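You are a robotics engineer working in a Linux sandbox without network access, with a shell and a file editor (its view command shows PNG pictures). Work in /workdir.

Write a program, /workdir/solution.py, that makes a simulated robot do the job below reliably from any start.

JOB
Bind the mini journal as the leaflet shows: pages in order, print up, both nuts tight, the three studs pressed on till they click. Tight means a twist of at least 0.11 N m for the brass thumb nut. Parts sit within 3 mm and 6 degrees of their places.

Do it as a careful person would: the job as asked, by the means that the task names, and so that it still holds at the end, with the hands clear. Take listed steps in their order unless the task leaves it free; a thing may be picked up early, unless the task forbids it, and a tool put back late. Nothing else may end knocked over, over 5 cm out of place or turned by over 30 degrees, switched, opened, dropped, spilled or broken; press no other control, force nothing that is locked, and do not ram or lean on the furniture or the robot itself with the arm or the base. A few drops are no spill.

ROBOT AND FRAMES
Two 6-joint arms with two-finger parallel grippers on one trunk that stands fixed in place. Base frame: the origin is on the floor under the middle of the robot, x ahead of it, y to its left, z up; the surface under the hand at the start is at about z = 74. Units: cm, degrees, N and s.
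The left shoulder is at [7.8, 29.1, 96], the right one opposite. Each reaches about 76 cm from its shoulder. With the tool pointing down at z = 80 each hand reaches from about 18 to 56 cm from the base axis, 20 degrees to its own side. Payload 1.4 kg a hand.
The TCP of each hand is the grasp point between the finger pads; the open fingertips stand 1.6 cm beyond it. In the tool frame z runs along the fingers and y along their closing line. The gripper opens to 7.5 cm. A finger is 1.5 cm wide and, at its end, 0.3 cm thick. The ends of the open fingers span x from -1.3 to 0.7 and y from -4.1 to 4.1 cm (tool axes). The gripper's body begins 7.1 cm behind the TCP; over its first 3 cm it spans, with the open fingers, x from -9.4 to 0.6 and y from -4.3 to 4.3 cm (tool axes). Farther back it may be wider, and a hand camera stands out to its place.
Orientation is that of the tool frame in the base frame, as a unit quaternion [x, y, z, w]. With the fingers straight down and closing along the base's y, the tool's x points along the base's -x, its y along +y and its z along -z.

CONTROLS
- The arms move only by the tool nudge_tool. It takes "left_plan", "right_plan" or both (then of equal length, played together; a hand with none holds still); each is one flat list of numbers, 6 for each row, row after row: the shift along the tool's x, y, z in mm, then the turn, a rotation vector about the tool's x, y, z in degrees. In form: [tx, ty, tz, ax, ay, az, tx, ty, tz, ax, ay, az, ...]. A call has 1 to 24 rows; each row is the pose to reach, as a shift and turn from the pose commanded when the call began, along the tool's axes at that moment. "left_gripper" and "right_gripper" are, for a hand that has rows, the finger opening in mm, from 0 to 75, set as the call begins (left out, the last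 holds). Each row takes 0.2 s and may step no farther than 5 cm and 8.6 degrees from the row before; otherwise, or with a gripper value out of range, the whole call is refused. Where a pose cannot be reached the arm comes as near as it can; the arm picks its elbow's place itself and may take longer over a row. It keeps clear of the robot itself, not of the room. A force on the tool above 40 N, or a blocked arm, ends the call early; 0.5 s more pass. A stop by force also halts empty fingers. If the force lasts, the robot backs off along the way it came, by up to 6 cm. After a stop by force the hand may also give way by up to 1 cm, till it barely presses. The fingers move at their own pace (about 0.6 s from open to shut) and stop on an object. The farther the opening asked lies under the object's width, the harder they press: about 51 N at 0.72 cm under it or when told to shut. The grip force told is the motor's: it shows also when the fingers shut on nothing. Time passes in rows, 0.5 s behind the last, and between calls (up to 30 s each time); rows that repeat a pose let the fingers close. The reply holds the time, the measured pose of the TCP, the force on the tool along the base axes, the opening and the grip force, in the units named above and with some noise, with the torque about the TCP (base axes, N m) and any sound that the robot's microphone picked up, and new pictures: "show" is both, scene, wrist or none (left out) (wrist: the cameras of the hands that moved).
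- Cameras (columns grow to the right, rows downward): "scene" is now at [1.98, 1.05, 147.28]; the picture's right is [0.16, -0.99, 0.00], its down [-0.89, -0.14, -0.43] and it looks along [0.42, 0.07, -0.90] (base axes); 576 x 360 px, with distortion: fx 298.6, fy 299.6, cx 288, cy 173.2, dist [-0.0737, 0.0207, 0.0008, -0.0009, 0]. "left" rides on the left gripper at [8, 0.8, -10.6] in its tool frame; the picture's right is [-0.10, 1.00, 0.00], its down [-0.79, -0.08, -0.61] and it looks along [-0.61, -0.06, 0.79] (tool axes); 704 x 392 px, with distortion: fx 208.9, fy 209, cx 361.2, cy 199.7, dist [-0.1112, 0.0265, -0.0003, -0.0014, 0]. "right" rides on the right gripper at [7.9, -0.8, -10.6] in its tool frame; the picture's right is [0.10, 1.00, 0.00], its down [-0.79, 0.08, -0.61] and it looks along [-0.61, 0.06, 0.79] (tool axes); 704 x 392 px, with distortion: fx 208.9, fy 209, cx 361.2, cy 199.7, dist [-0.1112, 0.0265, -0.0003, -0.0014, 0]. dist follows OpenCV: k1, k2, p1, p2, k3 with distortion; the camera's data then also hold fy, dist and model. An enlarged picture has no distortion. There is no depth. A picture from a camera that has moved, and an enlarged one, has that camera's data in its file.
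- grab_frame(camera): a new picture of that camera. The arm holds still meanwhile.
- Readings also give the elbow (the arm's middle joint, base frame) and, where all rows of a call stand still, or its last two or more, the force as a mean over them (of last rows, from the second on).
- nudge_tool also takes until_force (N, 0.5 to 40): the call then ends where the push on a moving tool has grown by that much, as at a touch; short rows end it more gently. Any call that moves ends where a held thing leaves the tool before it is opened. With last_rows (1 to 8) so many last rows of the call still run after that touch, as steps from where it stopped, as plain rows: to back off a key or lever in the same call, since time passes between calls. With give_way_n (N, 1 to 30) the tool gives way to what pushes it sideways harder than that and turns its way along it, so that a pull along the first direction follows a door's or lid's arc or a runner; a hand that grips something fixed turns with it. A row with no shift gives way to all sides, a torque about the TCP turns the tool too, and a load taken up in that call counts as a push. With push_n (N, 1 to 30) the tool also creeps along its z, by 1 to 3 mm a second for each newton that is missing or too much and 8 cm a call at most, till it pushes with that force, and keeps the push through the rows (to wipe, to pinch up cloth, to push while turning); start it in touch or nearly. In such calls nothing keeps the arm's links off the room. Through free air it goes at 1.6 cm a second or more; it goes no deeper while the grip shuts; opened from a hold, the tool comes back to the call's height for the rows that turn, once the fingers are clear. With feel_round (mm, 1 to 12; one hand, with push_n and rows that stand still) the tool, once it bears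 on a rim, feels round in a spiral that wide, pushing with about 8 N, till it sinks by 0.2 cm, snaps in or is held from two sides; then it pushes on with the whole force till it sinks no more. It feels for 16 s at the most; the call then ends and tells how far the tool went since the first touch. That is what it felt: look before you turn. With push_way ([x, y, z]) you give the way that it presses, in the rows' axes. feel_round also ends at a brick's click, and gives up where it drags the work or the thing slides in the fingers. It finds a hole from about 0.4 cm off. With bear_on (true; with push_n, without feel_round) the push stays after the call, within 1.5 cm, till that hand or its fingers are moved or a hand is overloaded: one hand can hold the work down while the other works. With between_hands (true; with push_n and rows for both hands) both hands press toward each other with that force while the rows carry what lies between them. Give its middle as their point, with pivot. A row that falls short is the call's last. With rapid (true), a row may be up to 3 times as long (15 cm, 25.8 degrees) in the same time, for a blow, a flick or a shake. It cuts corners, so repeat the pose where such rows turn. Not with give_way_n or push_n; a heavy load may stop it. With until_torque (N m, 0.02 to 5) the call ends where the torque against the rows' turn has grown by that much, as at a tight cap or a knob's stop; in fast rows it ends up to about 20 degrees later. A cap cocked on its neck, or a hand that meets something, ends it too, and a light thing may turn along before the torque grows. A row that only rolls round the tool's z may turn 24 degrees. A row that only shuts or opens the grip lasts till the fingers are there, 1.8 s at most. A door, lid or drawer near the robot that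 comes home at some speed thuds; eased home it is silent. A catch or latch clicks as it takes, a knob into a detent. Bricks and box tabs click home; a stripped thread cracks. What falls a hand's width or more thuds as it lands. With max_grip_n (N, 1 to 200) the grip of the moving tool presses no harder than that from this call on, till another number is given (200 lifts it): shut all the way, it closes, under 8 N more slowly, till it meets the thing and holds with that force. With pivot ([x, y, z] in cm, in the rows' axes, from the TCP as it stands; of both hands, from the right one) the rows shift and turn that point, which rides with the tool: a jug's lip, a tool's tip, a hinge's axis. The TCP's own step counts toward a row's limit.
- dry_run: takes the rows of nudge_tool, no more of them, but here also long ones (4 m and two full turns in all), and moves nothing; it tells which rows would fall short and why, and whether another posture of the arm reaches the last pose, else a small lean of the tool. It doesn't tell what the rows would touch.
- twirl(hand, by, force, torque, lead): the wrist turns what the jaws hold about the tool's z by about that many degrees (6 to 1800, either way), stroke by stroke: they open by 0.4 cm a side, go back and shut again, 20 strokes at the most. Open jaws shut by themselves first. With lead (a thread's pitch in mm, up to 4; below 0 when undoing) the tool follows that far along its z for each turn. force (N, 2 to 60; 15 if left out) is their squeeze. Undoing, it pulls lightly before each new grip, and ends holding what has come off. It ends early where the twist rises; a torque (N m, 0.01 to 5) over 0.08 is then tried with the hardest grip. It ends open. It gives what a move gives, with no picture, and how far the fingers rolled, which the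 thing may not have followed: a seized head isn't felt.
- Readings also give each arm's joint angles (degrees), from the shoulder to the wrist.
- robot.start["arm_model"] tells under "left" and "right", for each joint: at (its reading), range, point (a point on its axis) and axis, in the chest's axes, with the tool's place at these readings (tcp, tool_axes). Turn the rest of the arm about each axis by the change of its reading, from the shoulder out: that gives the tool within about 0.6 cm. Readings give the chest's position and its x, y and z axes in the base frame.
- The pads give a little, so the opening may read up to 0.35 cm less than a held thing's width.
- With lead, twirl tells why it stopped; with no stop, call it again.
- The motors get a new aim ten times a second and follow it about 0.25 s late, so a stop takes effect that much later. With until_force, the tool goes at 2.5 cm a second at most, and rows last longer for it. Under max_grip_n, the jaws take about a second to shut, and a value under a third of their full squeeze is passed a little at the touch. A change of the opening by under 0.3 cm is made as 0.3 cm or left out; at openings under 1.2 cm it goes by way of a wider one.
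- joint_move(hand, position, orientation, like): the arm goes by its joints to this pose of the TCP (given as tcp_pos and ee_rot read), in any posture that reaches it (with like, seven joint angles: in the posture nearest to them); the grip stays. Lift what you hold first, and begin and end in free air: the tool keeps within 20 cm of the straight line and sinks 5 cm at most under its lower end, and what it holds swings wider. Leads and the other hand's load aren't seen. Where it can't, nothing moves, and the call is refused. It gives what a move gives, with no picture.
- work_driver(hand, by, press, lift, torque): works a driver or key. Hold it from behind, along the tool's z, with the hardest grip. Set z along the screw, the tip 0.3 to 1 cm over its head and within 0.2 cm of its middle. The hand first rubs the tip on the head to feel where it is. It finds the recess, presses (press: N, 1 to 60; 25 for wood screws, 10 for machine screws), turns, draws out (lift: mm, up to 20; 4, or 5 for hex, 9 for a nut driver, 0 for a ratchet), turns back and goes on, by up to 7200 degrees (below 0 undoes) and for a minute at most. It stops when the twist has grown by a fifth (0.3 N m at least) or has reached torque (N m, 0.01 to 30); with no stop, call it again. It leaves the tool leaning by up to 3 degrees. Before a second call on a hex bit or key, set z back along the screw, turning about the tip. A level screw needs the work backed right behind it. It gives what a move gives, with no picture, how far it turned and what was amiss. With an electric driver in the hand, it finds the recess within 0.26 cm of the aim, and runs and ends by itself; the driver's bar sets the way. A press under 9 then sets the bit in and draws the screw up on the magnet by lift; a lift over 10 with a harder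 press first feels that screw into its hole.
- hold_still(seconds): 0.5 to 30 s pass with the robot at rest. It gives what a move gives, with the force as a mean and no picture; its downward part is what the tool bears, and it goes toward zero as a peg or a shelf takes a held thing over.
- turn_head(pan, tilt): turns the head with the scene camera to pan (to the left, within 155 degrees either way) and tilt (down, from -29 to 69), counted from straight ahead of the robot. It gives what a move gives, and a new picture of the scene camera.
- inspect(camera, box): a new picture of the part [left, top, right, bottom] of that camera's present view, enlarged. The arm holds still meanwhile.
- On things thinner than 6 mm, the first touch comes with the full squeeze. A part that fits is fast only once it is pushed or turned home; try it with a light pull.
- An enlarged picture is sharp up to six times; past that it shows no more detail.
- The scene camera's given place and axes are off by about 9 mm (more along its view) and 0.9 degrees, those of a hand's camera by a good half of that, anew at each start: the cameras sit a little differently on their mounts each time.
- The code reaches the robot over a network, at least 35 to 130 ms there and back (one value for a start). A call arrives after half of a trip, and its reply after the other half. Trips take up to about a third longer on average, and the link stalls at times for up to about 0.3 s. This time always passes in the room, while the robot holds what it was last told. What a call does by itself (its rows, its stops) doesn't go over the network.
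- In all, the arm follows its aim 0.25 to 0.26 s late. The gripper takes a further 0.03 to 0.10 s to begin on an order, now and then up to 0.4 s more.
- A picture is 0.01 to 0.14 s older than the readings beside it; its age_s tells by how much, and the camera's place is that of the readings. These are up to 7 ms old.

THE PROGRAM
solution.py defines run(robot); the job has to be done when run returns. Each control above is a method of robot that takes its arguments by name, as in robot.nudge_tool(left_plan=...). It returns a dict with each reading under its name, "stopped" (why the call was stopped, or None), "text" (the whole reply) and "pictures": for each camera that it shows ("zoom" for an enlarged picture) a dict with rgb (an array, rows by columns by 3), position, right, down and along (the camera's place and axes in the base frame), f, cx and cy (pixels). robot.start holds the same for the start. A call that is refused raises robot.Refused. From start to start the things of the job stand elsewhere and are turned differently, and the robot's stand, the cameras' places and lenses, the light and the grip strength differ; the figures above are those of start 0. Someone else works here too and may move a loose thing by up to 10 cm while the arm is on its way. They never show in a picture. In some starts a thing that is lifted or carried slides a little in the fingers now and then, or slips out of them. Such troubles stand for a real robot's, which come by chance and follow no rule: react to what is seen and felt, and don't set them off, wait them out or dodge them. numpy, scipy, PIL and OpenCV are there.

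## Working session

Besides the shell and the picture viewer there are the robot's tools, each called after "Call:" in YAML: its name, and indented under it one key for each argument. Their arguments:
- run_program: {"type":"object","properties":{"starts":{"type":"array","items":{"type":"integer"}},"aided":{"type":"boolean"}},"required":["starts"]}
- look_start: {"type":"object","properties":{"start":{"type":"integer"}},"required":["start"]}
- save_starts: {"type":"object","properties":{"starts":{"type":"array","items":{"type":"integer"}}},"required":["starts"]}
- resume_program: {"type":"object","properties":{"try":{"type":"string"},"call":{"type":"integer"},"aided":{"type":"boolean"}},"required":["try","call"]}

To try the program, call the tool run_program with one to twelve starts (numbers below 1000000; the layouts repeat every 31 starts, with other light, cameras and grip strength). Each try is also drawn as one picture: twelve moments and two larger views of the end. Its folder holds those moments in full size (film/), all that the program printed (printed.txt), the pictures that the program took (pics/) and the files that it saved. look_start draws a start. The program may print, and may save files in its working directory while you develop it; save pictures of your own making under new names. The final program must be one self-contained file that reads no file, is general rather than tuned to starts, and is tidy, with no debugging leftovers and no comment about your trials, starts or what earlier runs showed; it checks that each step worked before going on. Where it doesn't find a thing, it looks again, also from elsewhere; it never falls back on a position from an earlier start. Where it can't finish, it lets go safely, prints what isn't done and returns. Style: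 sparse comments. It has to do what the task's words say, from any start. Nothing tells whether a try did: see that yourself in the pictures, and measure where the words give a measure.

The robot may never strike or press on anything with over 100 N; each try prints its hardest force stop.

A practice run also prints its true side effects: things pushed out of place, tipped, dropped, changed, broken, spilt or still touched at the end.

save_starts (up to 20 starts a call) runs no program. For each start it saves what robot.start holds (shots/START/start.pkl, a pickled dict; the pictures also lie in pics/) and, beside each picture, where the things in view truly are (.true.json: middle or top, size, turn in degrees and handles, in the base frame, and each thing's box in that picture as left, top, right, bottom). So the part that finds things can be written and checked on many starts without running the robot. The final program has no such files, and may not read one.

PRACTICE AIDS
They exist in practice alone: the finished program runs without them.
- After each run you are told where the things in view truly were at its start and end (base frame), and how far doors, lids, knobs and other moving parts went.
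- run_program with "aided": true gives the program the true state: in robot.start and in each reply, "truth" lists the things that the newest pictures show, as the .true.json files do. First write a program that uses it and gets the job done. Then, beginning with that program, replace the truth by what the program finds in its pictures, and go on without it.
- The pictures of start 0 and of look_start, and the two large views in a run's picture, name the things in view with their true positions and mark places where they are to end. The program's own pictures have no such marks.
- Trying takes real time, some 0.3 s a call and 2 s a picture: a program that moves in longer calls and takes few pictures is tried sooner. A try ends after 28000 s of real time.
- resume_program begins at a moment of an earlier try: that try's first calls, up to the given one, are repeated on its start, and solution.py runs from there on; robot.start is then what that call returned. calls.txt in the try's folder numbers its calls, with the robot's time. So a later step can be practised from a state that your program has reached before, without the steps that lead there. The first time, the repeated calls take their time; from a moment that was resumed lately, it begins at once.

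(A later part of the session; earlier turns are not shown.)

```bash
cd /workdir && wc -l src/*.py && cat build.sh && cat x4.py
```

```text
   98 src/a_base.py
  225 src/b_view.py
  313 src/c_hand.py
   34 src/c_search.py
  341 src/d_things.py
   57 src/g_room.py
  219 src/h_bench.py
  135 src/i_sheets.py
  296 src/j_parts.py
   69 src/k_job.py
   10 src/z_run.py
 1797 total
#!/bin/bash
# build.sh [exp.py [RUNNO CALL]]; lines ending in #D are dropped from the final build
cd /workdir
if [ -n "$1" ]; then cat src/[a-y]_*.py $1 dbg.py > solution.py; else cat src/[a-z]_*.py | grep -v '#D$' > solution.py; fi
if [ -n "$2" ]; then echo "RESUME = ($3, '$(base64 -w0 runs/$(printf %03d $((10#$2)))_*/ck_$3.bin)')" >> solution.py; fi
python3 -m py_compile solution.py


def main(robot):
    bench = Bench(robot)
    try:
        bench.prepare()
        say("world", bench.hands[0].world[:2, 3], *[(t.name, None if t.T is None else t.T[:2, 3].round(1).tolist()) for t in bench.things[11:]])
        work(bench)
    except (Trouble, robot.Refused) as trouble:
        bench.trouble = trouble
    wind_up(bench)


def again(robot, bench):
    work(bench)
    wind_up(bench)
```

```bash
cd /workdir && cat src/a_base.py src/b_view.py
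```

```text
"""Binds the mini journal.

Lengths are in cm. The world frame is the cutting mat's: its origin lies under the middle of the
jig, x runs along the spine, y toward the spine. The mat's grid tells each camera where it is.
"""
import collections
import contextlib
import itertools

import cv2
import numpy as np
from scipy.spatial.transform import Rotation

TABLE_Z, MAT_Z, RAIL_Z, BOARD_Z, POST_Z = 74.0, 74.9, 75.7, 78.14, 81.1
MAT_HALF, JIG_HALF = np.array([15.0, 38.0]), np.array([7.0, 4.8])
GRID = 2.0
POST_X, POST_Y, PEG_Y = 3.6, 1.9, -1.0
TIP, REACH, PAD = 1.6, 1.76, 0.6
DOWN = np.diag([-1.0, 1.0, -1.0])
UP = np.array([0.0, 0.0, 1.0])


class Trouble(Exception):
    pass


def turn(vector):
    return Rotation.from_rotvec(np.radians(vector)).as_matrix()


def angles(matrix):
    return np.degrees(Rotation.from_matrix(matrix).as_rotvec())


def frame(position, rotation=np.eye(3)):
    T = np.eye(4)
    T[:3, :3], T[:3, 3] = rotation, position
    return T


def tool(position, lean=0.0, yaw=0.0):
    """Fingers down, leaning away from the camera's side by lean."""
    return frame(position, turn([0, 0, yaw]) @ turn([0, -lean, 0]) @ DOWN)


def moved(T, step):
    """Shifts a pose by step[:3] and turns it about its own origin by step[3:], in outer axes."""
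    return frame(T[:3, 3] + step[:3], turn(step[3:]) @ T[:3, :3])


def raised(T, by):
    return frame(T[:3, 3] + by * UP, T[:3, :3])


def gap(A, B):
    """The step that takes B to A."""
    return np.r_[A[:3, 3] - B[:3, 3], angles(A[:3, :3] @ B[:3, :3].T)]


def carry(T, points):
    return np.asarray(points, float) @ T[:3, :3].T + T[:3, 3]


def gauge(points, tolerance, about):
    """Rows that turn a step about a point into the shifts of other points, in tolerances."""
    rows = [np.c_[np.eye(3), np.radians(np.cross(np.eye(3), p - about)).T] for p in np.atleast_2d(points)]
    return np.vstack([r / np.asarray(tolerance)[:, None] for r in rows])


def best_step(misses, weight, off, sigma):
    """The step that best cancels misses(step), of which large ones count little, and off, in sigmas."""
    step = np.zeros(len(off))
    e = misses(step)
    E = np.array([misses(0.01 * nudge) - e for nudge in np.eye(len(off))]).T / 0.01
    for _ in range(20):
        W = E.T * weight ** 2 / (1 + (e + E @ step) ** 2)
        step = -np.linalg.solve(W @ E + np.diag(sigma ** -2.0), W @ e + off / sigma ** 2)
    return step


def unit(v):
    return v / np.maximum(np.linalg.norm(v, axis=-1, keepdims=True), 1e-9)


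def within(points, half):
    return (np.abs(np.asarray(points)[..., :2]) < half).all(-1)


def heading(v):
    return np.degrees(np.arctan2(v[1], v[0]))


def tilt(T):
    return np.degrees(np.arccos(np.clip(T[2, 2], -1, 1)))


inv = np.linalg.inv
norm = np.linalg.norm


class View:
    """A picture with its lens and its pose: told is as the robot gives it, T in the world."""

    def __init__(self, picture):
        self.rgb = picture["rgb"].astype(np.float32)
        self.f = np.array([picture["f"], picture.get("fy", picture["f"])])
        self.c = np.array([picture["cx"], picture["cy"]]) - 0.5
        self.dist = np.array(picture.get("dist", np.zeros(5)), float)
        axes = np.array([picture["right"], picture["down"], picture["along"]]).T
        self.told = frame(picture["position"], Rotation.from_matrix(axes).as_matrix())
        self.T = self.told
        self.size = np.array(self.rgb.shape[1::-1])
        self.grey, self.support = None, 0

    def bend(self, xy):
        k1, k2, p1, p2 = self.dist[:4]
        x, y = xy[..., 0], xy[..., 1]
        r = x * x + y * y
        g = 1 + k1 * r + k2 * r * r
        return np.stack([x * g + 2 * p1 * x * y + p2 * (r + 2 * x * x),
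                         y * g + p1 * (r + 2 * y * y) + 2 * p2 * x * y], -1)

    def project(self, points, T=None):
        T = self.T if T is None else T
        local = (np.asarray(points, float) - T[:3, 3]) @ T[:3, :3]
        xy = np.clip(local[..., :2] / np.maximum(local[..., 2:], 1e-2), -20, 20)
        return (self.bend(xy) if self.dist.any() else xy) * self.f + self.c

    def ray(self, pixels, T=None):
        T = self.T if T is None else T
        xy = bent = (np.asarray(pixels, float) - self.c) / self.f
        for _ in range(25 if self.dist.any() else 0):
            xy = xy + 0.8 * (bent - self.bend(xy))
        return np.concatenate([xy, np.ones_like(xy[..., :1])], -1) @ T[:3, :3].T

    def on_level(self, pixels, z, T=None):
        T = self.T if T is None else T
        d = self.ray(pixels, T)
        return T[:3, 3] + d * (z - T[2, 3]) / np.minimum(d[..., 2:], -1e-3)

    def inside(self, pixels, margin=3):
        return ((pixels > margin) & (pixels < self.size - 1 - margin)).all(-1)

    def sample(self, pixels, image=None):
        image = self.rgb if image is None else image
        uv = np.clip(pixels, -9, 9999).astype(np.float32).reshape(len(pixels), -1, 2)
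        out = cv2.remap(image, uv[..., 0], uv[..., 1], cv2.INTER_LINEAR)
        return out.reshape(pixels.shape[:-1] + image.shape[2:])

    def plan(self, z, xs, ys):
        """The level z seen from above: rows along xs, columns along ys."""
        X, Y = np.meshgrid(xs, ys, indexing="ij")
        return self.sample(self.project(np.stack([X, Y, np.full_like(X, z)], -1)))


def grid_pieces():
    middles = [(x, y, MAT_Z, 0) for x in range(-14, 15, 2) for y in range(-35, 36, 2)]
    middles += [(x, y, MAT_Z, 1) for y in range(-36, 37, 2) for x in range(-13, 14, 2)]
    middles = np.array(middles)
    return middles[:, :3], middles[:, 3].astype(int)


GRID_MIDDLES, GRID_AXES = grid_pieces()


def grid_marks(view, span):
    """Finds pieces of grid line within span of where they are expected.

    Gives their pixels, the world axis across each, their contrast and pixels per cm across them.
    """
    uv = view.project(GRID_MIDDLES)
    across, along = np.eye(3)[GRID_AXES], np.eye(3)[1 - GRID_AXES]
    way = unit(view.project(GRID_MIDDLES + 0.1 * along) - uv)
    side = 10 * (view.project(GRID_MIDDLES + 0.1 * across) - uv)
    scale = np.abs(way[:, 0] * side[:, 1] - way[:, 1] * side[:, 0])
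    depth = unit(GRID_MIDDLES - view.T[:3, 3]) @ view.T[:3, 2]
    keep = view.inside(uv) & (depth > 0.5) & (scale > 4.5)
    if keep.sum() < 8:
        raise Trouble("the mat is out of view")
    middles, axes, across, along, scale = (a[keep] for a in (GRID_MIDDLES, GRID_AXES, across, along, scale))
    blur = np.maximum(0.9 / scale, 0.035)
    count = 61 if span > 0.6 else 31
    t = np.linspace(-1, 1, count) * (span + 2.5 * blur)[:, None]
    s = np.linspace(-0.85, 0.85, 18)
    patch = view.sample(view.project(middles[:, None, None] + t[:, :, None, None] * across[:, None, None]
                                     + s[None, None, :, None] * along[:, None, None]))
    light = np.log(patch.mean(-1) + 3)
    tint = np.log(patch.mean(2) + 3)
    tint -= tint.mean(-1, keepdims=True)
    level = light.mean((1, 2))
    plain = np.ptp(cv2.blur(light.reshape(-1, 18), (3, 1)).reshape(light.shape), axis=(1, 2)) < 0.65
    plain &= level > np.log(0.55 * (np.median(view.rgb[::8, ::8]) if view.grey is None else view.grey.mean()))
    u = (t[:, :, None] - t[:, None, :]) / blur[:, None, None]
    bell = np.exp(-u * u / 2)
    bell /= bell.sum(2, keepdims=True)
    hat = bell * ((bell * u * u).sum(2, keepdims=True) - u * u)
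    ridge = (hat * light.mean(2)[:, None, :]).sum(2)
    ridge[np.abs(t) > span] = -1
    rows, i = np.arange(len(t)), np.clip(ridge.argmax(1), 1, count - 2)
    before, peak, after = ridge[rows, i - 1], ridge[rows, i], ridge[rows, i + 1]
    good = plain & (before > -1) & (after > -1) & (peak > 0.006)
    if good.sum() < 8:
        raise Trouble("the mat's grid doesn't show")
    good &= np.abs(tint - np.median(tint[good].mean(1), 0)).max((1, 2)) < 0.08
    good &= np.abs(level - np.median(level[good] if good.any() else level)) < 0.5
    if good.sum() < 8:
        raise Trouble("the mat's grid doesn't show")
    view.grey = np.median(patch[good].mean((1, 2)), 0)
    offset = t[rows, i] + 0.5 * (before - after) / np.minimum(before - 2 * peak + after, -1e-9) * (t[:, 1] - t[:, 0])
    pixels = view.project(middles + offset[:, None] * across)
    return pixels[good], axes[good], peak[good], scale[good]


def grid_misses(view, marks, T):
    spot = view.on_level(marks[0], MAT_Z, T)[np.arange(len(marks[1])), marks[1]]
    return spot - GRID * np.round(spot / GRID), spot


def grid_fit(view, marks, T, prior, sigma, noise, use=None):
    _, axes, contrast, scale = marks
    miss, spot = grid_misses(view, marks, T)
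    use = np.ones(len(axes), bool) if use is None else use
    lines, rays, rows = (spot - miss)[use], view.ray(marks[0][use], np.eye(4)), np.arange(use.sum())
    weight = (np.sqrt(np.minimum(contrast / 0.04, 1)) / np.maximum(noise, np.maximum(0.3 / scale, 0.009)))[use]

    def misses(step):
        C = moved(T, step)
        d = rays @ C[:3, :3].T
        return weight * ((C[:3, 3] + d * (MAT_Z - C[2, 3]) / np.minimum(d[:, 2:], -1e-3))[rows, axes[use]] - lines)

    for _ in range(2):
        T = moved(T, best_step(misses, 1.0, gap(T, prior), sigma))
    return T


def grid_lock(view, marks, seed, sigma):
    """Locks onto the grid in a patch about seed and grows the patch."""
    spots = view.on_level(marks[0], MAT_Z)
    reach = norm(spots - seed, axis=1)
    miss, _ = grid_misses(view, marks, view.T)
    shift = np.zeros(6)
    for axis in (0, 1):
        weight = np.minimum(marks[2], 0.04) * np.exp(-(reach / 4) ** 2) * (marks[1] == axis)
        shift[axis] = -np.angle((weight * np.exp(2j * np.pi * miss / GRID)).sum()) * GRID / (2 * np.pi)
    T = start = moved(view.T, shift)
    for radius in (4.5, 7, 10, 15, 25, 99):
        T = grid_fit(view, marks, T, start, sigma, 0.1, reach < radius)
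    return T, (np.abs(grid_misses(view, marks, T)[0]) < 0.15).sum()


def bold_line_votes(view, marks, axis):
    """Every fifth line is bolder: the evidence for each of the five ways the lock may lie."""
    miss, spot = grid_misses(view, marks, view.T)
    use = (np.abs(miss) < 0.03 + 0.6 / marks[3]) & (marks[1] == axis)
    index, strength = np.round(spot[use] / GRID).astype(int), np.log(marks[2][use])
    places = view.on_level(marks[0][use], MAT_Z)
    beside = (norm(places[:, None] - places[None], axis=2) < 4.7) & (index[:, None] != index[None])
    excess = np.array([s - np.median(strength[b]) if b.sum() > 1 else np.nan for s, b in zip(strength, beside)])
    votes = np.zeros(5)
    for line in np.unique(index):
        values = excess[(index == line) & ~np.isnan(excess)]
        if len(values):
            votes[line % 5] += min(len(values), 5) * (np.clip(np.median(values), 0, 0.8) - 0.35)
    return votes


def bold_line_shift(view, marks, expected, doubt):
    off, shift = (expected - view.on_level(view.size / 2, MAT_Z))[:2], np.zeros(6)
    for axis in (0, 1):
        votes = bold_line_votes(view, marks, axis)
        shift[axis] = GRID * max(range(-2, 3), key=lambda k: votes[-k % 5]
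                                 - 1.5 * np.log1p(((k * GRID - off[axis]) / (doubt + 0.5)) ** 2))
    return shift


def grid_guess(view, sigma):
    """The best of a few locks that start where the grid shows richest."""
    marks = grid_marks(view, 1.0)
    spots = view.on_level(marks[0], MAT_Z)
    near = np.exp(-(norm(spots[:, None] - spots[None], axis=2) / 4) ** 2) * np.minimum(marks[2], 0.04)
    rich = np.minimum(near @ (marks[1] == 0), near @ (marks[1] == 1))
    best, most = view.T, 0
    for _ in range(4):
        seed = spots[rich.argmax()]
        rich[norm(spots - seed, axis=1) < 5] = 0
        T, count = grid_lock(view, marks, seed, sigma)
        if count > most:
            best, most = T, count
        if most > 0.8 * len(spots):
            break
    return best


def locate(view, doubt=0.5, tilt=2.0):
    """Sets view.T from the mat's grid; it is off by about doubt (cm) and tilt (degrees) before."""
    prior, sigma = view.T, np.r_[[doubt] * 3, [tilt] * 3]
    expected = view.on_level(view.size / 2, MAT_Z)
    found = []
    for search in (False, True):
        view.T = prior
        try:
            if search:
                view.T = grid_guess(view, sigma + [0.5, 0.5, 0.5, 0, 0, 0])
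            for span, noise in ((0.45, 0.1), (0.25, 0.03)):
                marks = grid_marks(view, span)
                view.T = grid_fit(view, marks, view.T, view.T if search else prior, sigma, noise)
            view.T = moved(view.T, bold_line_shift(view, marks, expected, doubt))
            marks = grid_marks(view, 0.16)
        except Trouble:
            continue
        view.T = grid_fit(view, marks, view.T, view.T, sigma, 0.0)
        good = np.abs(grid_misses(view, marks, view.T)[0]) < 0.015 + 0.4 / marks[3]
        support = min((good & (marks[1] == axis)).sum() for axis in (0, 1))
        strain = norm(gap(view.T, prior) / sigma)
        if support >= 5 and good.mean() > 0.7 and strain < 9:
            found.append((good.sum() - strain ** 2, support, view.T))
            if doubt < 1 and support >= 12 and good.mean() > 0.9 and strain < 2:
                break
    if not found:
        view.T = prior
        raise Trouble("the mat's grid doesn't fit the picture")
    _, view.support, view.T = max(found, key=lambda f: f[0])
    return view
```

```bash
cd /workdir && cat src/c_hand.py
```

```text
JOINTS = [0, 1, 3, 4, 5, 6]
JOINT_SCATTER = np.array([0.14, 0.18, 0.18, 0.2, 0.18, 0.18])
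LAGS = np.array([[-0.26, -1.15, -0.5, -0.38, -0.47, -0.4], [0.26, 0.85, 0.35, 0.38, 0.45, 0.4]])
LAG_SPREAD = np.array([0.2, 0.8, 0.6, 0.4, 0.35, 0.35])
JOINT_SETS = [np.array(s, bool) for s in itertools.product((0, 1), repeat=6) if any(s)]
STIFFNESS = np.array([1.4, 1.4, 1.4, 0.17, 0.17, 0.17])
TRUNK_FRONT, TRUNK_TOP = 17.5, 89.0
ERROR_SIZES = np.array([2.0] * 6 + [1.0] * 3 + [0.5] * 3 + [0.6] * 3 + [1.0] * 3)


class Hand:
    """One arm. It learns its joints' friction from the readings and its true pose from the pictures."""

    def __init__(self, robot, side):
        self.robot, self.side, self.sign = robot, side, 1 if side == "left" else -1
        model = robot.start["arm_model"][side]
        chest = frame(robot.start["chest position"], np.array(robot.start["chest axes"]).T)
        self.zero = np.array(model["at"])[JOINTS]
        self.limits = np.array(model["range"])[JOINTS].T
        self.points = carry(chest, np.array(model["point"])[JOINTS])
        self.axes = unit(np.array(model["axis"])[JOINTS] @ chest[:3, :3].T)
        self.home = frame(carry(chest, model["tcp"]),
                          Rotation.from_matrix(chest[:3, :3] @ np.array(model["tool_axes"]).T).as_matrix())
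        self.lens = View(robot.start["pictures"][side])
        self.told_mount = inv(self.home) @ self.lens.told
        self.mount = self.told_mount.copy()
        self.world = np.eye(4)
        self.lag, self.snaps = LAGS.copy(), 0
        self.forget()
        self.hear(robot.start)
        self.aim, self.synced = self.told, False

    def forget(self):
        self.normal, self.evidence = np.diag(ERROR_SIZES ** -2), np.zeros(len(ERROR_SIZES))
        self.error, self.rest = np.zeros(len(ERROR_SIZES)), np.zeros(6)
        self.seen_at = self.learnt_at = self.grey = None

    def hear(self, reply):
        self.reply = reply
        self.q = np.array(reply[self.side + "_joint angles"])[JOINTS]
        self.told = frame(reply[self.side + "_tcp_pos"], self.chain(self.q)[0][:3, :3])
        self.width = reply[self.side + "_grip_width"]
        self.snaps += any(sound in str(reply.get("heard")) for sound in ("snap", "click"))
        return reply

    def chain(self, q):
        """The tool's pose, its Jacobian (cm and degrees per degree) and the joints' places."""
        R, t, axes, points = np.eye(3), np.zeros(3), [], []
        turns = Rotation.from_rotvec(self.axes * np.radians(q - self.zero)[:, None]).as_matrix()
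        for axis, point, Q in zip(self.axes, self.points, turns):
            axes.append(R @ axis)
            points.append(R @ point + t)
            t, R = R @ (point - Q @ point) + t, R @ Q
        T, axes, points = frame(t, R) @ self.home, np.array(axes), np.array(points)
        return T, np.vstack([np.radians(np.cross(axes, T[:3, 3] - points)).T, axes.T]), points

    def error_terms(self, q):
        T, J, points = self.chain(q)
        out = unit((T[:3, 3] - points[0]) * [1, 1, 0])
        sag = J[:, 1:4] * ((T[:3, 3] - points[1:4]) @ out) / 40
        swing = np.vstack([np.radians(np.cross(np.eye(3), T[:3, 3] - points[1])).T, np.eye(3)])
        return T, J, np.hstack([J, np.eye(6)[:, :3], swing, np.vstack([np.zeros((3, 3)), T[:3, :3]]), sag])

    def true_at(self, q, told=None):
        """The true pose in the world at these joint readings, and the Jacobian in the world's axes."""
        T, J, terms = self.error_terms(q)
        error = terms @ self.error
        if self.seen_at is not None:
            error = error + self.rest * np.exp(-(norm(T[:3, 3] - self.seen_at[:3, 3]) / 20) ** 2)
        return self.world @ moved(T if told is None else told, error), np.kron(np.eye(2), self.world[:3, :3]) @ J

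    @property
    def pose(self):
        return self.true_at(self.q, self.told)[0]

    @property
    def shoulder(self):
        return carry(self.world, self.points[0])

    @property
    def body(self):
        """Points on the gripper's body and camera, in the tool's frame."""
        body = list(itertools.product((-9.4, -6, -3, 0.6), np.linspace(-4.5, 4.5, 7), (-7.1, -10.1)))
        return np.vstack([body, self.mount[:3, 3] + list(itertools.product((-1.2, 1.2), repeat=3))])

    def trunk_lift(self, T, slope=3):
        """How far a pose has to be raised to stay clear of the robot's trunk."""
        x, _, z = carry(inv(self.world) @ T, self.body).T
        return max((TRUNK_TOP - slope * np.maximum(x - TRUNK_FRONT, 0) - z).max(), 0)

    def bearing(self, point):
        return heading(np.asarray(point)[:2] - self.shoulder[:2])

    def nearest(self, goal, q=None, margin=1.0, bend=5.0):
        """The joint readings that come nearest to a true pose, and by how much they miss it."""
        low, high = self.limits[0] + margin, self.limits[1] - margin
        low[2] = bend
        if q is None:
            swing = heading(carry(inv(self.world), goal[:3, 3]) - self.points[0])
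            roll = (heading((inv(self.world) @ goal)[:2, 1]) - 90 - swing + 180) % 360 - 180
            q = np.clip([swing * self.axes[0, 2], 50, 60, 60, 90, roll * self.axes[5, 2]], low, high)
        weight = np.array([1, 1, 1, 0.35, 0.35, 0.35])
        for _ in range(30):
            T, J = self.true_at(q)
            miss, J = weight * gap(goal, T), weight[:, None] * J
            if norm(miss) < 0.004:
                break
            J = J * ~np.where(J.T @ miss < 0, q <= low, q >= high)
            step = np.linalg.solve(J.T @ J + 2e-5 * np.eye(6), J.T @ miss)
            q, before = np.clip(q + step * min(1, 25 / max(np.abs(step).max(), 1e-9)), low, high), q
            if np.abs(q - before).max() < 0.005:
                break
        return q, norm(miss)

    def elbow(self, goal, margin=4.0):
        """How far the elbow is bent at a pose, 0 where it is out of reach."""
        if norm(goal[:2, 3] - self.shoulder[:2]) > 73 or self.sign * (self.shoulder[1] - goal[1, 3]) > 47:
            return 0
        if self.trunk_lift(goal, 99) or norm(carry(goal, self.body)[:, :2] - self.shoulder[:2], axis=1).min() < 9:
            return 0
        q, miss = self.nearest(goal, margin=margin)
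        return q[2] if miss < 0.02 and q[2] < 150 else 0

    def send(self, aims, opening=None, **options):
        if opening is not None:
            options[self.side + "_gripper"] = float(np.clip(10 * opening, 0, 75))
        rows = [self.aim]
        for T in aims:
            start, step = rows[-1], gap(T, rows[-1])
            count = int(max(norm(step[:3]) / 4.8, norm(step[3:]) / 8.3)) + 1
            rows += [moved(start, step * k / count) for k in range(1, count + 1)]
        for first in range(1, len(rows), 24):
            steps = [inv(self.aim) @ T for T in rows[first:first + 24]]
            plan = [float(v) for S in steps for v in (*10 * S[:3, 3], *angles(S[:3, :3]))]
            reply = self.hear(self.robot.nudge_tool(**{self.side + "_plan": plan}, **options))
            self.aim = self.aim @ steps[-1]
            if reply["stopped"] or "out of reach" in reply["text"]:
                self.aim, self.synced = self.told, False
                break
        return reply

    def follow(self, path, learn=True, **options):
        """Leads the joints along path, each ahead of it by its friction's dead band.

        The give-way mode tracks most closely. The last row puts each joint in the middle of its
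        band, where it doesn't creep.
        """
        aims, way, since, start = [], np.zeros(6), self.q, self.q
        for q in path:
            going = np.abs(q - since) > 0.04
            way, since = np.where(going, np.sign(q - since), way), np.where(going, q, since)
            aims.append(self.chain(q + self.lag.mean(0) + way * np.ptp(self.lag, axis=0) / 2)[0])
        self.send(aims + [aims[-1], self.chain(q + self.lag.mean(0))[0]], give_way_n=30, **options)
        if self.reply["stopped"] or "out of reach" in self.reply["text"]:
            raise Trouble(f"the {self.side} hand was stopped: {self.reply['stopped'] or 'out of reach'}")
        for j in np.nonzero((np.abs(q - start) > 0.1) & (way == np.sign(q - start)) & self.synced & learn)[0]:
            change = 0.25 * np.clip(q[j] - self.q[j], -0.5, 0.5)
            if abs(self.q[j] - start[j]) < 0.05:
                change = way[j] * max(abs(change), 0.08)
            self.lag[int(way[j] > 0), j] += change
        self.lag = np.clip(self.lag, LAGS - LAG_SPREAD, LAGS + LAG_SPREAD)

    def line(self, q, goal, pace, slack=0.1):
        at = self.true_at(q)[0]
        step, path = gap(goal, at), []
        count = int(np.ceil(max(norm(step[:3]) / pace, norm(step[3:]) / 6, 1e-6)))
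        for share in np.arange(1, count + 1) / count:
            q, miss = self.nearest(moved(at, share * step), q)
            if miss > slack:
                raise Trouble(f"the {self.side} hand can't get there")
            path.append(q)
        return path

    def arrive(self, path, **options):
        before = path[-2] if len(path) > 1 else self.q
        self.follow(path[:-1] + [0.35 * before + 0.65 * path[-1], path[-1]], **{"learn": len(path) < 7, **options})

    def go(self, *goals, pace=2.5, slack=0.1, **options):
        """Moves through the goals in straight lines, at most pace cm a row."""
        path = [self.q]
        for goal in goals:
            path += self.line(path[-1], goal, pace, slack)
        self.arrive(path[1:], **options)

    def travel(self, goal, lift, **options):
        """Rises, crosses by the joints and comes down to goal; lift tells how far a pose has to be raised."""
        path = self.line(self.q, raised(self.pose, lift(self.pose)), 1.5, 9)
        over = self.nearest(raised(goal, lift(goal)))[0]
        count = int(np.max(np.abs(over - path[-1]) / [3.5, 4, 6, 6, 6, 6])) + 2
        for q in np.linspace(path[-1], over, count)[1:]:
            T = self.true_at(q)[0]
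            path.append(self.nearest(raised(T, lift(T)), q)[0])
        self.arrive(path + self.line(path[-1], goal, 2.0, 9), **options)

    def dip_way(self):
        """The step of the tool for each cm that the shoulder alone lowers it, and the shoulder's turn."""
        column = self.true_at(self.q)[1][:, 1]
        return column / -column[2], np.eye(6)[1] / -column[2]

    def dip(self, by):
        """Lowers the tool by the shoulder alone, so that the other joints stay stuck where they are."""
        self.follow([self.q + self.dip_way()[1] * d for d in np.linspace(0, by, int(abs(by) / 0.25) + 2)[1:]], False)

    def lower(self, by):
        """Dips till the tool has sunk by that much, or is held up by a few newtons."""
        goal, behind = self.pose[2, 3] - by, 0
        for _ in range(3):
            aim = goal - min(0.7 * behind, 0.4)
            self.dip(self.pose[2, 3] - aim)
            behind = self.pose[2, 3] - aim
            if self.pose[2, 3] < goal + 0.12:
                break

    def bear(self, q, point, forces):
        """Presses straight down at point with these forces in turn, by winding the joints' springs from q."""
        T, J = self.true_at(q)
        give = (np.degrees(J[:3].T @ -UP) + J[3:].T @ np.cross(point - T[:3, 3], -UP)) / 100 / STIFFNESS
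        return self.send([self.chain(q + self.lag.mean(0) + give * force)[0] for force in forces], give_way_n=30)

    def settle(self, goal, measure, tries=12):
        """Corrects, with as few joints as will do, till measure @ (what is left of the way) is under 1."""
        for _ in range(tries):
            T, J = self.true_at(self.q, self.told)
            miss, J = measure @ gap(goal, T), measure @ J
            if norm(miss) < 1:
                return True
            best, least = None, np.inf
            for use in JOINT_SETS:
                step = np.zeros(6)
                step[use] = np.linalg.solve(J[:, use].T @ J[:, use] + 0.05 * np.eye(use.sum()), J[:, use].T @ miss)
                cost = norm(miss - J @ step) ** 2 + 0.5 * norm(J[:, use] * JOINT_SCATTER[use]) ** 2
                if cost < least:
                    best, least = step, cost
            self.follow([self.q + best])
        return False

    def sync(self, goal=None):
        """A joint move in free air to a pose as read, after which the commanded pose is known exactly."""
        goal = self.told if goal is None else goal
        try:
            self.hear(self.robot.joint_move(hand=self.side, position=goal[:3, 3].tolist(),
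                                            orientation=Rotation.from_matrix(goal[:3, :3]).as_quat().tolist(),
                                            like=np.insert(self.q, 2, 0).tolist()))
        except self.robot.Refused:
            return False
        self.aim, self.synced = goal, True
        return True

    def grip(self, opening, force=None):
        self.send([self.aim], opening=opening, **({"max_grip_n": force} if force else {}))
        return self.width

    def picture(self, points, width):
        """An enlarged picture around points, at least width pixels of the camera's view wide."""
        uv = np.clip(self.lens.project(np.atleast_2d(points), self.pose @ self.mount), 0, self.lens.size)
        shape = self.lens.size / self.lens.size[0]
        half = shape * min(max(width, 1.15 * (np.ptp(uv, axis=0) / shape).max()), 520) / 2
        middle = np.clip((uv.min(0) + uv.max(0)) / 2, half, self.lens.size - half)
        box = [int(round(v)) for v in (*(middle - half), *(middle + half))]
        view = View(self.robot.inspect(camera=self.side, box=box)["pictures"]["zoom"])
        self.told = view.told @ inv(self.told_mount)
        view.T, view.grey = self.pose @ self.mount, self.grey
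        return view

    def look(self, points, width=380):
        """A picture whose pose, and with it the hand's, is taken from the mat's grid."""
        view = self.picture(points, width)
        away = 99 if self.seen_at is None else norm(gap(self.told, self.seen_at) * [1, 1, 1, 0.3, 0.3, 0.3])
        try:
            locate(view, *((0.3, 1.0) if away < 6 else (0.6, 2.0) if away < 99 else (1.6, 4.0)))
        except Trouble:
            if self.seen_at is None:
                raise
            view.grey, view.support = self.grey, 0
            return view
        self.grey = view.grey
        error = gap(inv(self.world) @ view.T @ inv(self.mount), self.told)
        terms = self.error_terms(self.q)[2]
        if self.learnt_at is None or norm(gap(self.told, self.learnt_at) * [1, 1, 1, 0.3, 0.3, 0.3]) > 3:
            weighted = terms.T / np.array([0.12] * 3 + [0.17] * 3) ** 2
            self.normal, self.evidence = self.normal + weighted @ terms, self.evidence + weighted @ error
            self.error, self.learnt_at = np.linalg.solve(self.normal, self.evidence), self.told
        self.rest, self.seen_at = error - terms @ self.error, self.told
        return view

    def fingertips(self, views):
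        """Finds the camera's true place on the gripper from the open fingertips, dark in all the views."""
        view, half = views[0], self.width / 2 + 0.1
        light = cv2.GaussianBlur(np.max([v.rgb.max(2) for v in views], 0), (0, 0), 1.2)
        rays = []
        for sign in (-1, 1):
            tip, root = view.project([[0.6, sign * half, TIP], [-0.3, sign * (half + 0.2), -1.5]], self.told_mount)
            way = unit(root - tip)
            s, t = np.arange(-110.0, 130), np.arange(-90.0, 91)
            pixels = tip + s[:, None, None] * way + t[None, :, None] * np.array([way[1], -way[0]])
            patch = np.where(view.inside(pixels, 0), view.sample(pixels, light), np.nan)
            dark, bright = np.nanpercentile(patch[-40:], 25), np.nanpercentile(patch[:90], 50)
            mask = (patch < dark + 0.5 * min(bright - dark, dark + 30)).astype(np.uint8)
            mask = cv2.morphologyEx(mask, cv2.MORPH_OPEN, np.ones((3, 3), np.uint8))
            labels = cv2.connectedComponents(mask)[1]
            rows, columns = np.nonzero(labels == np.bincount(labels.ravel(), minlength=2)[1:].argmax() + 1)
            if bright < 1.4 * dark or len(rows) < 1500 or (rows < rows.min() + 12).sum() > 330:
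                raise Trouble("a fingertip doesn't show")
            apex = pixels[rows.min(), 0] + columns[rows < rows.min() + 4].mean() * np.array([way[1], -way[0]])
            rays.append(view.ray(apex, self.told_mount))
        both = np.c_[-rays[0], rays[1]]
        depth = np.linalg.lstsq(both, [0, 2 * half, 0], rcond=None)[0]
        place = np.array([0.6, 0, TIP]) - (rays[0] * depth[0] + rays[1] * depth[1]) / 2
        if norm(both @ depth - [0, 2 * half, 0]) > 0.25 or norm(place - self.told_mount[:3, 3]) > 3:
            raise Trouble("the fingertips don't fit the camera")
        self.mount = frame(place, self.told_mount[:3, :3])
```

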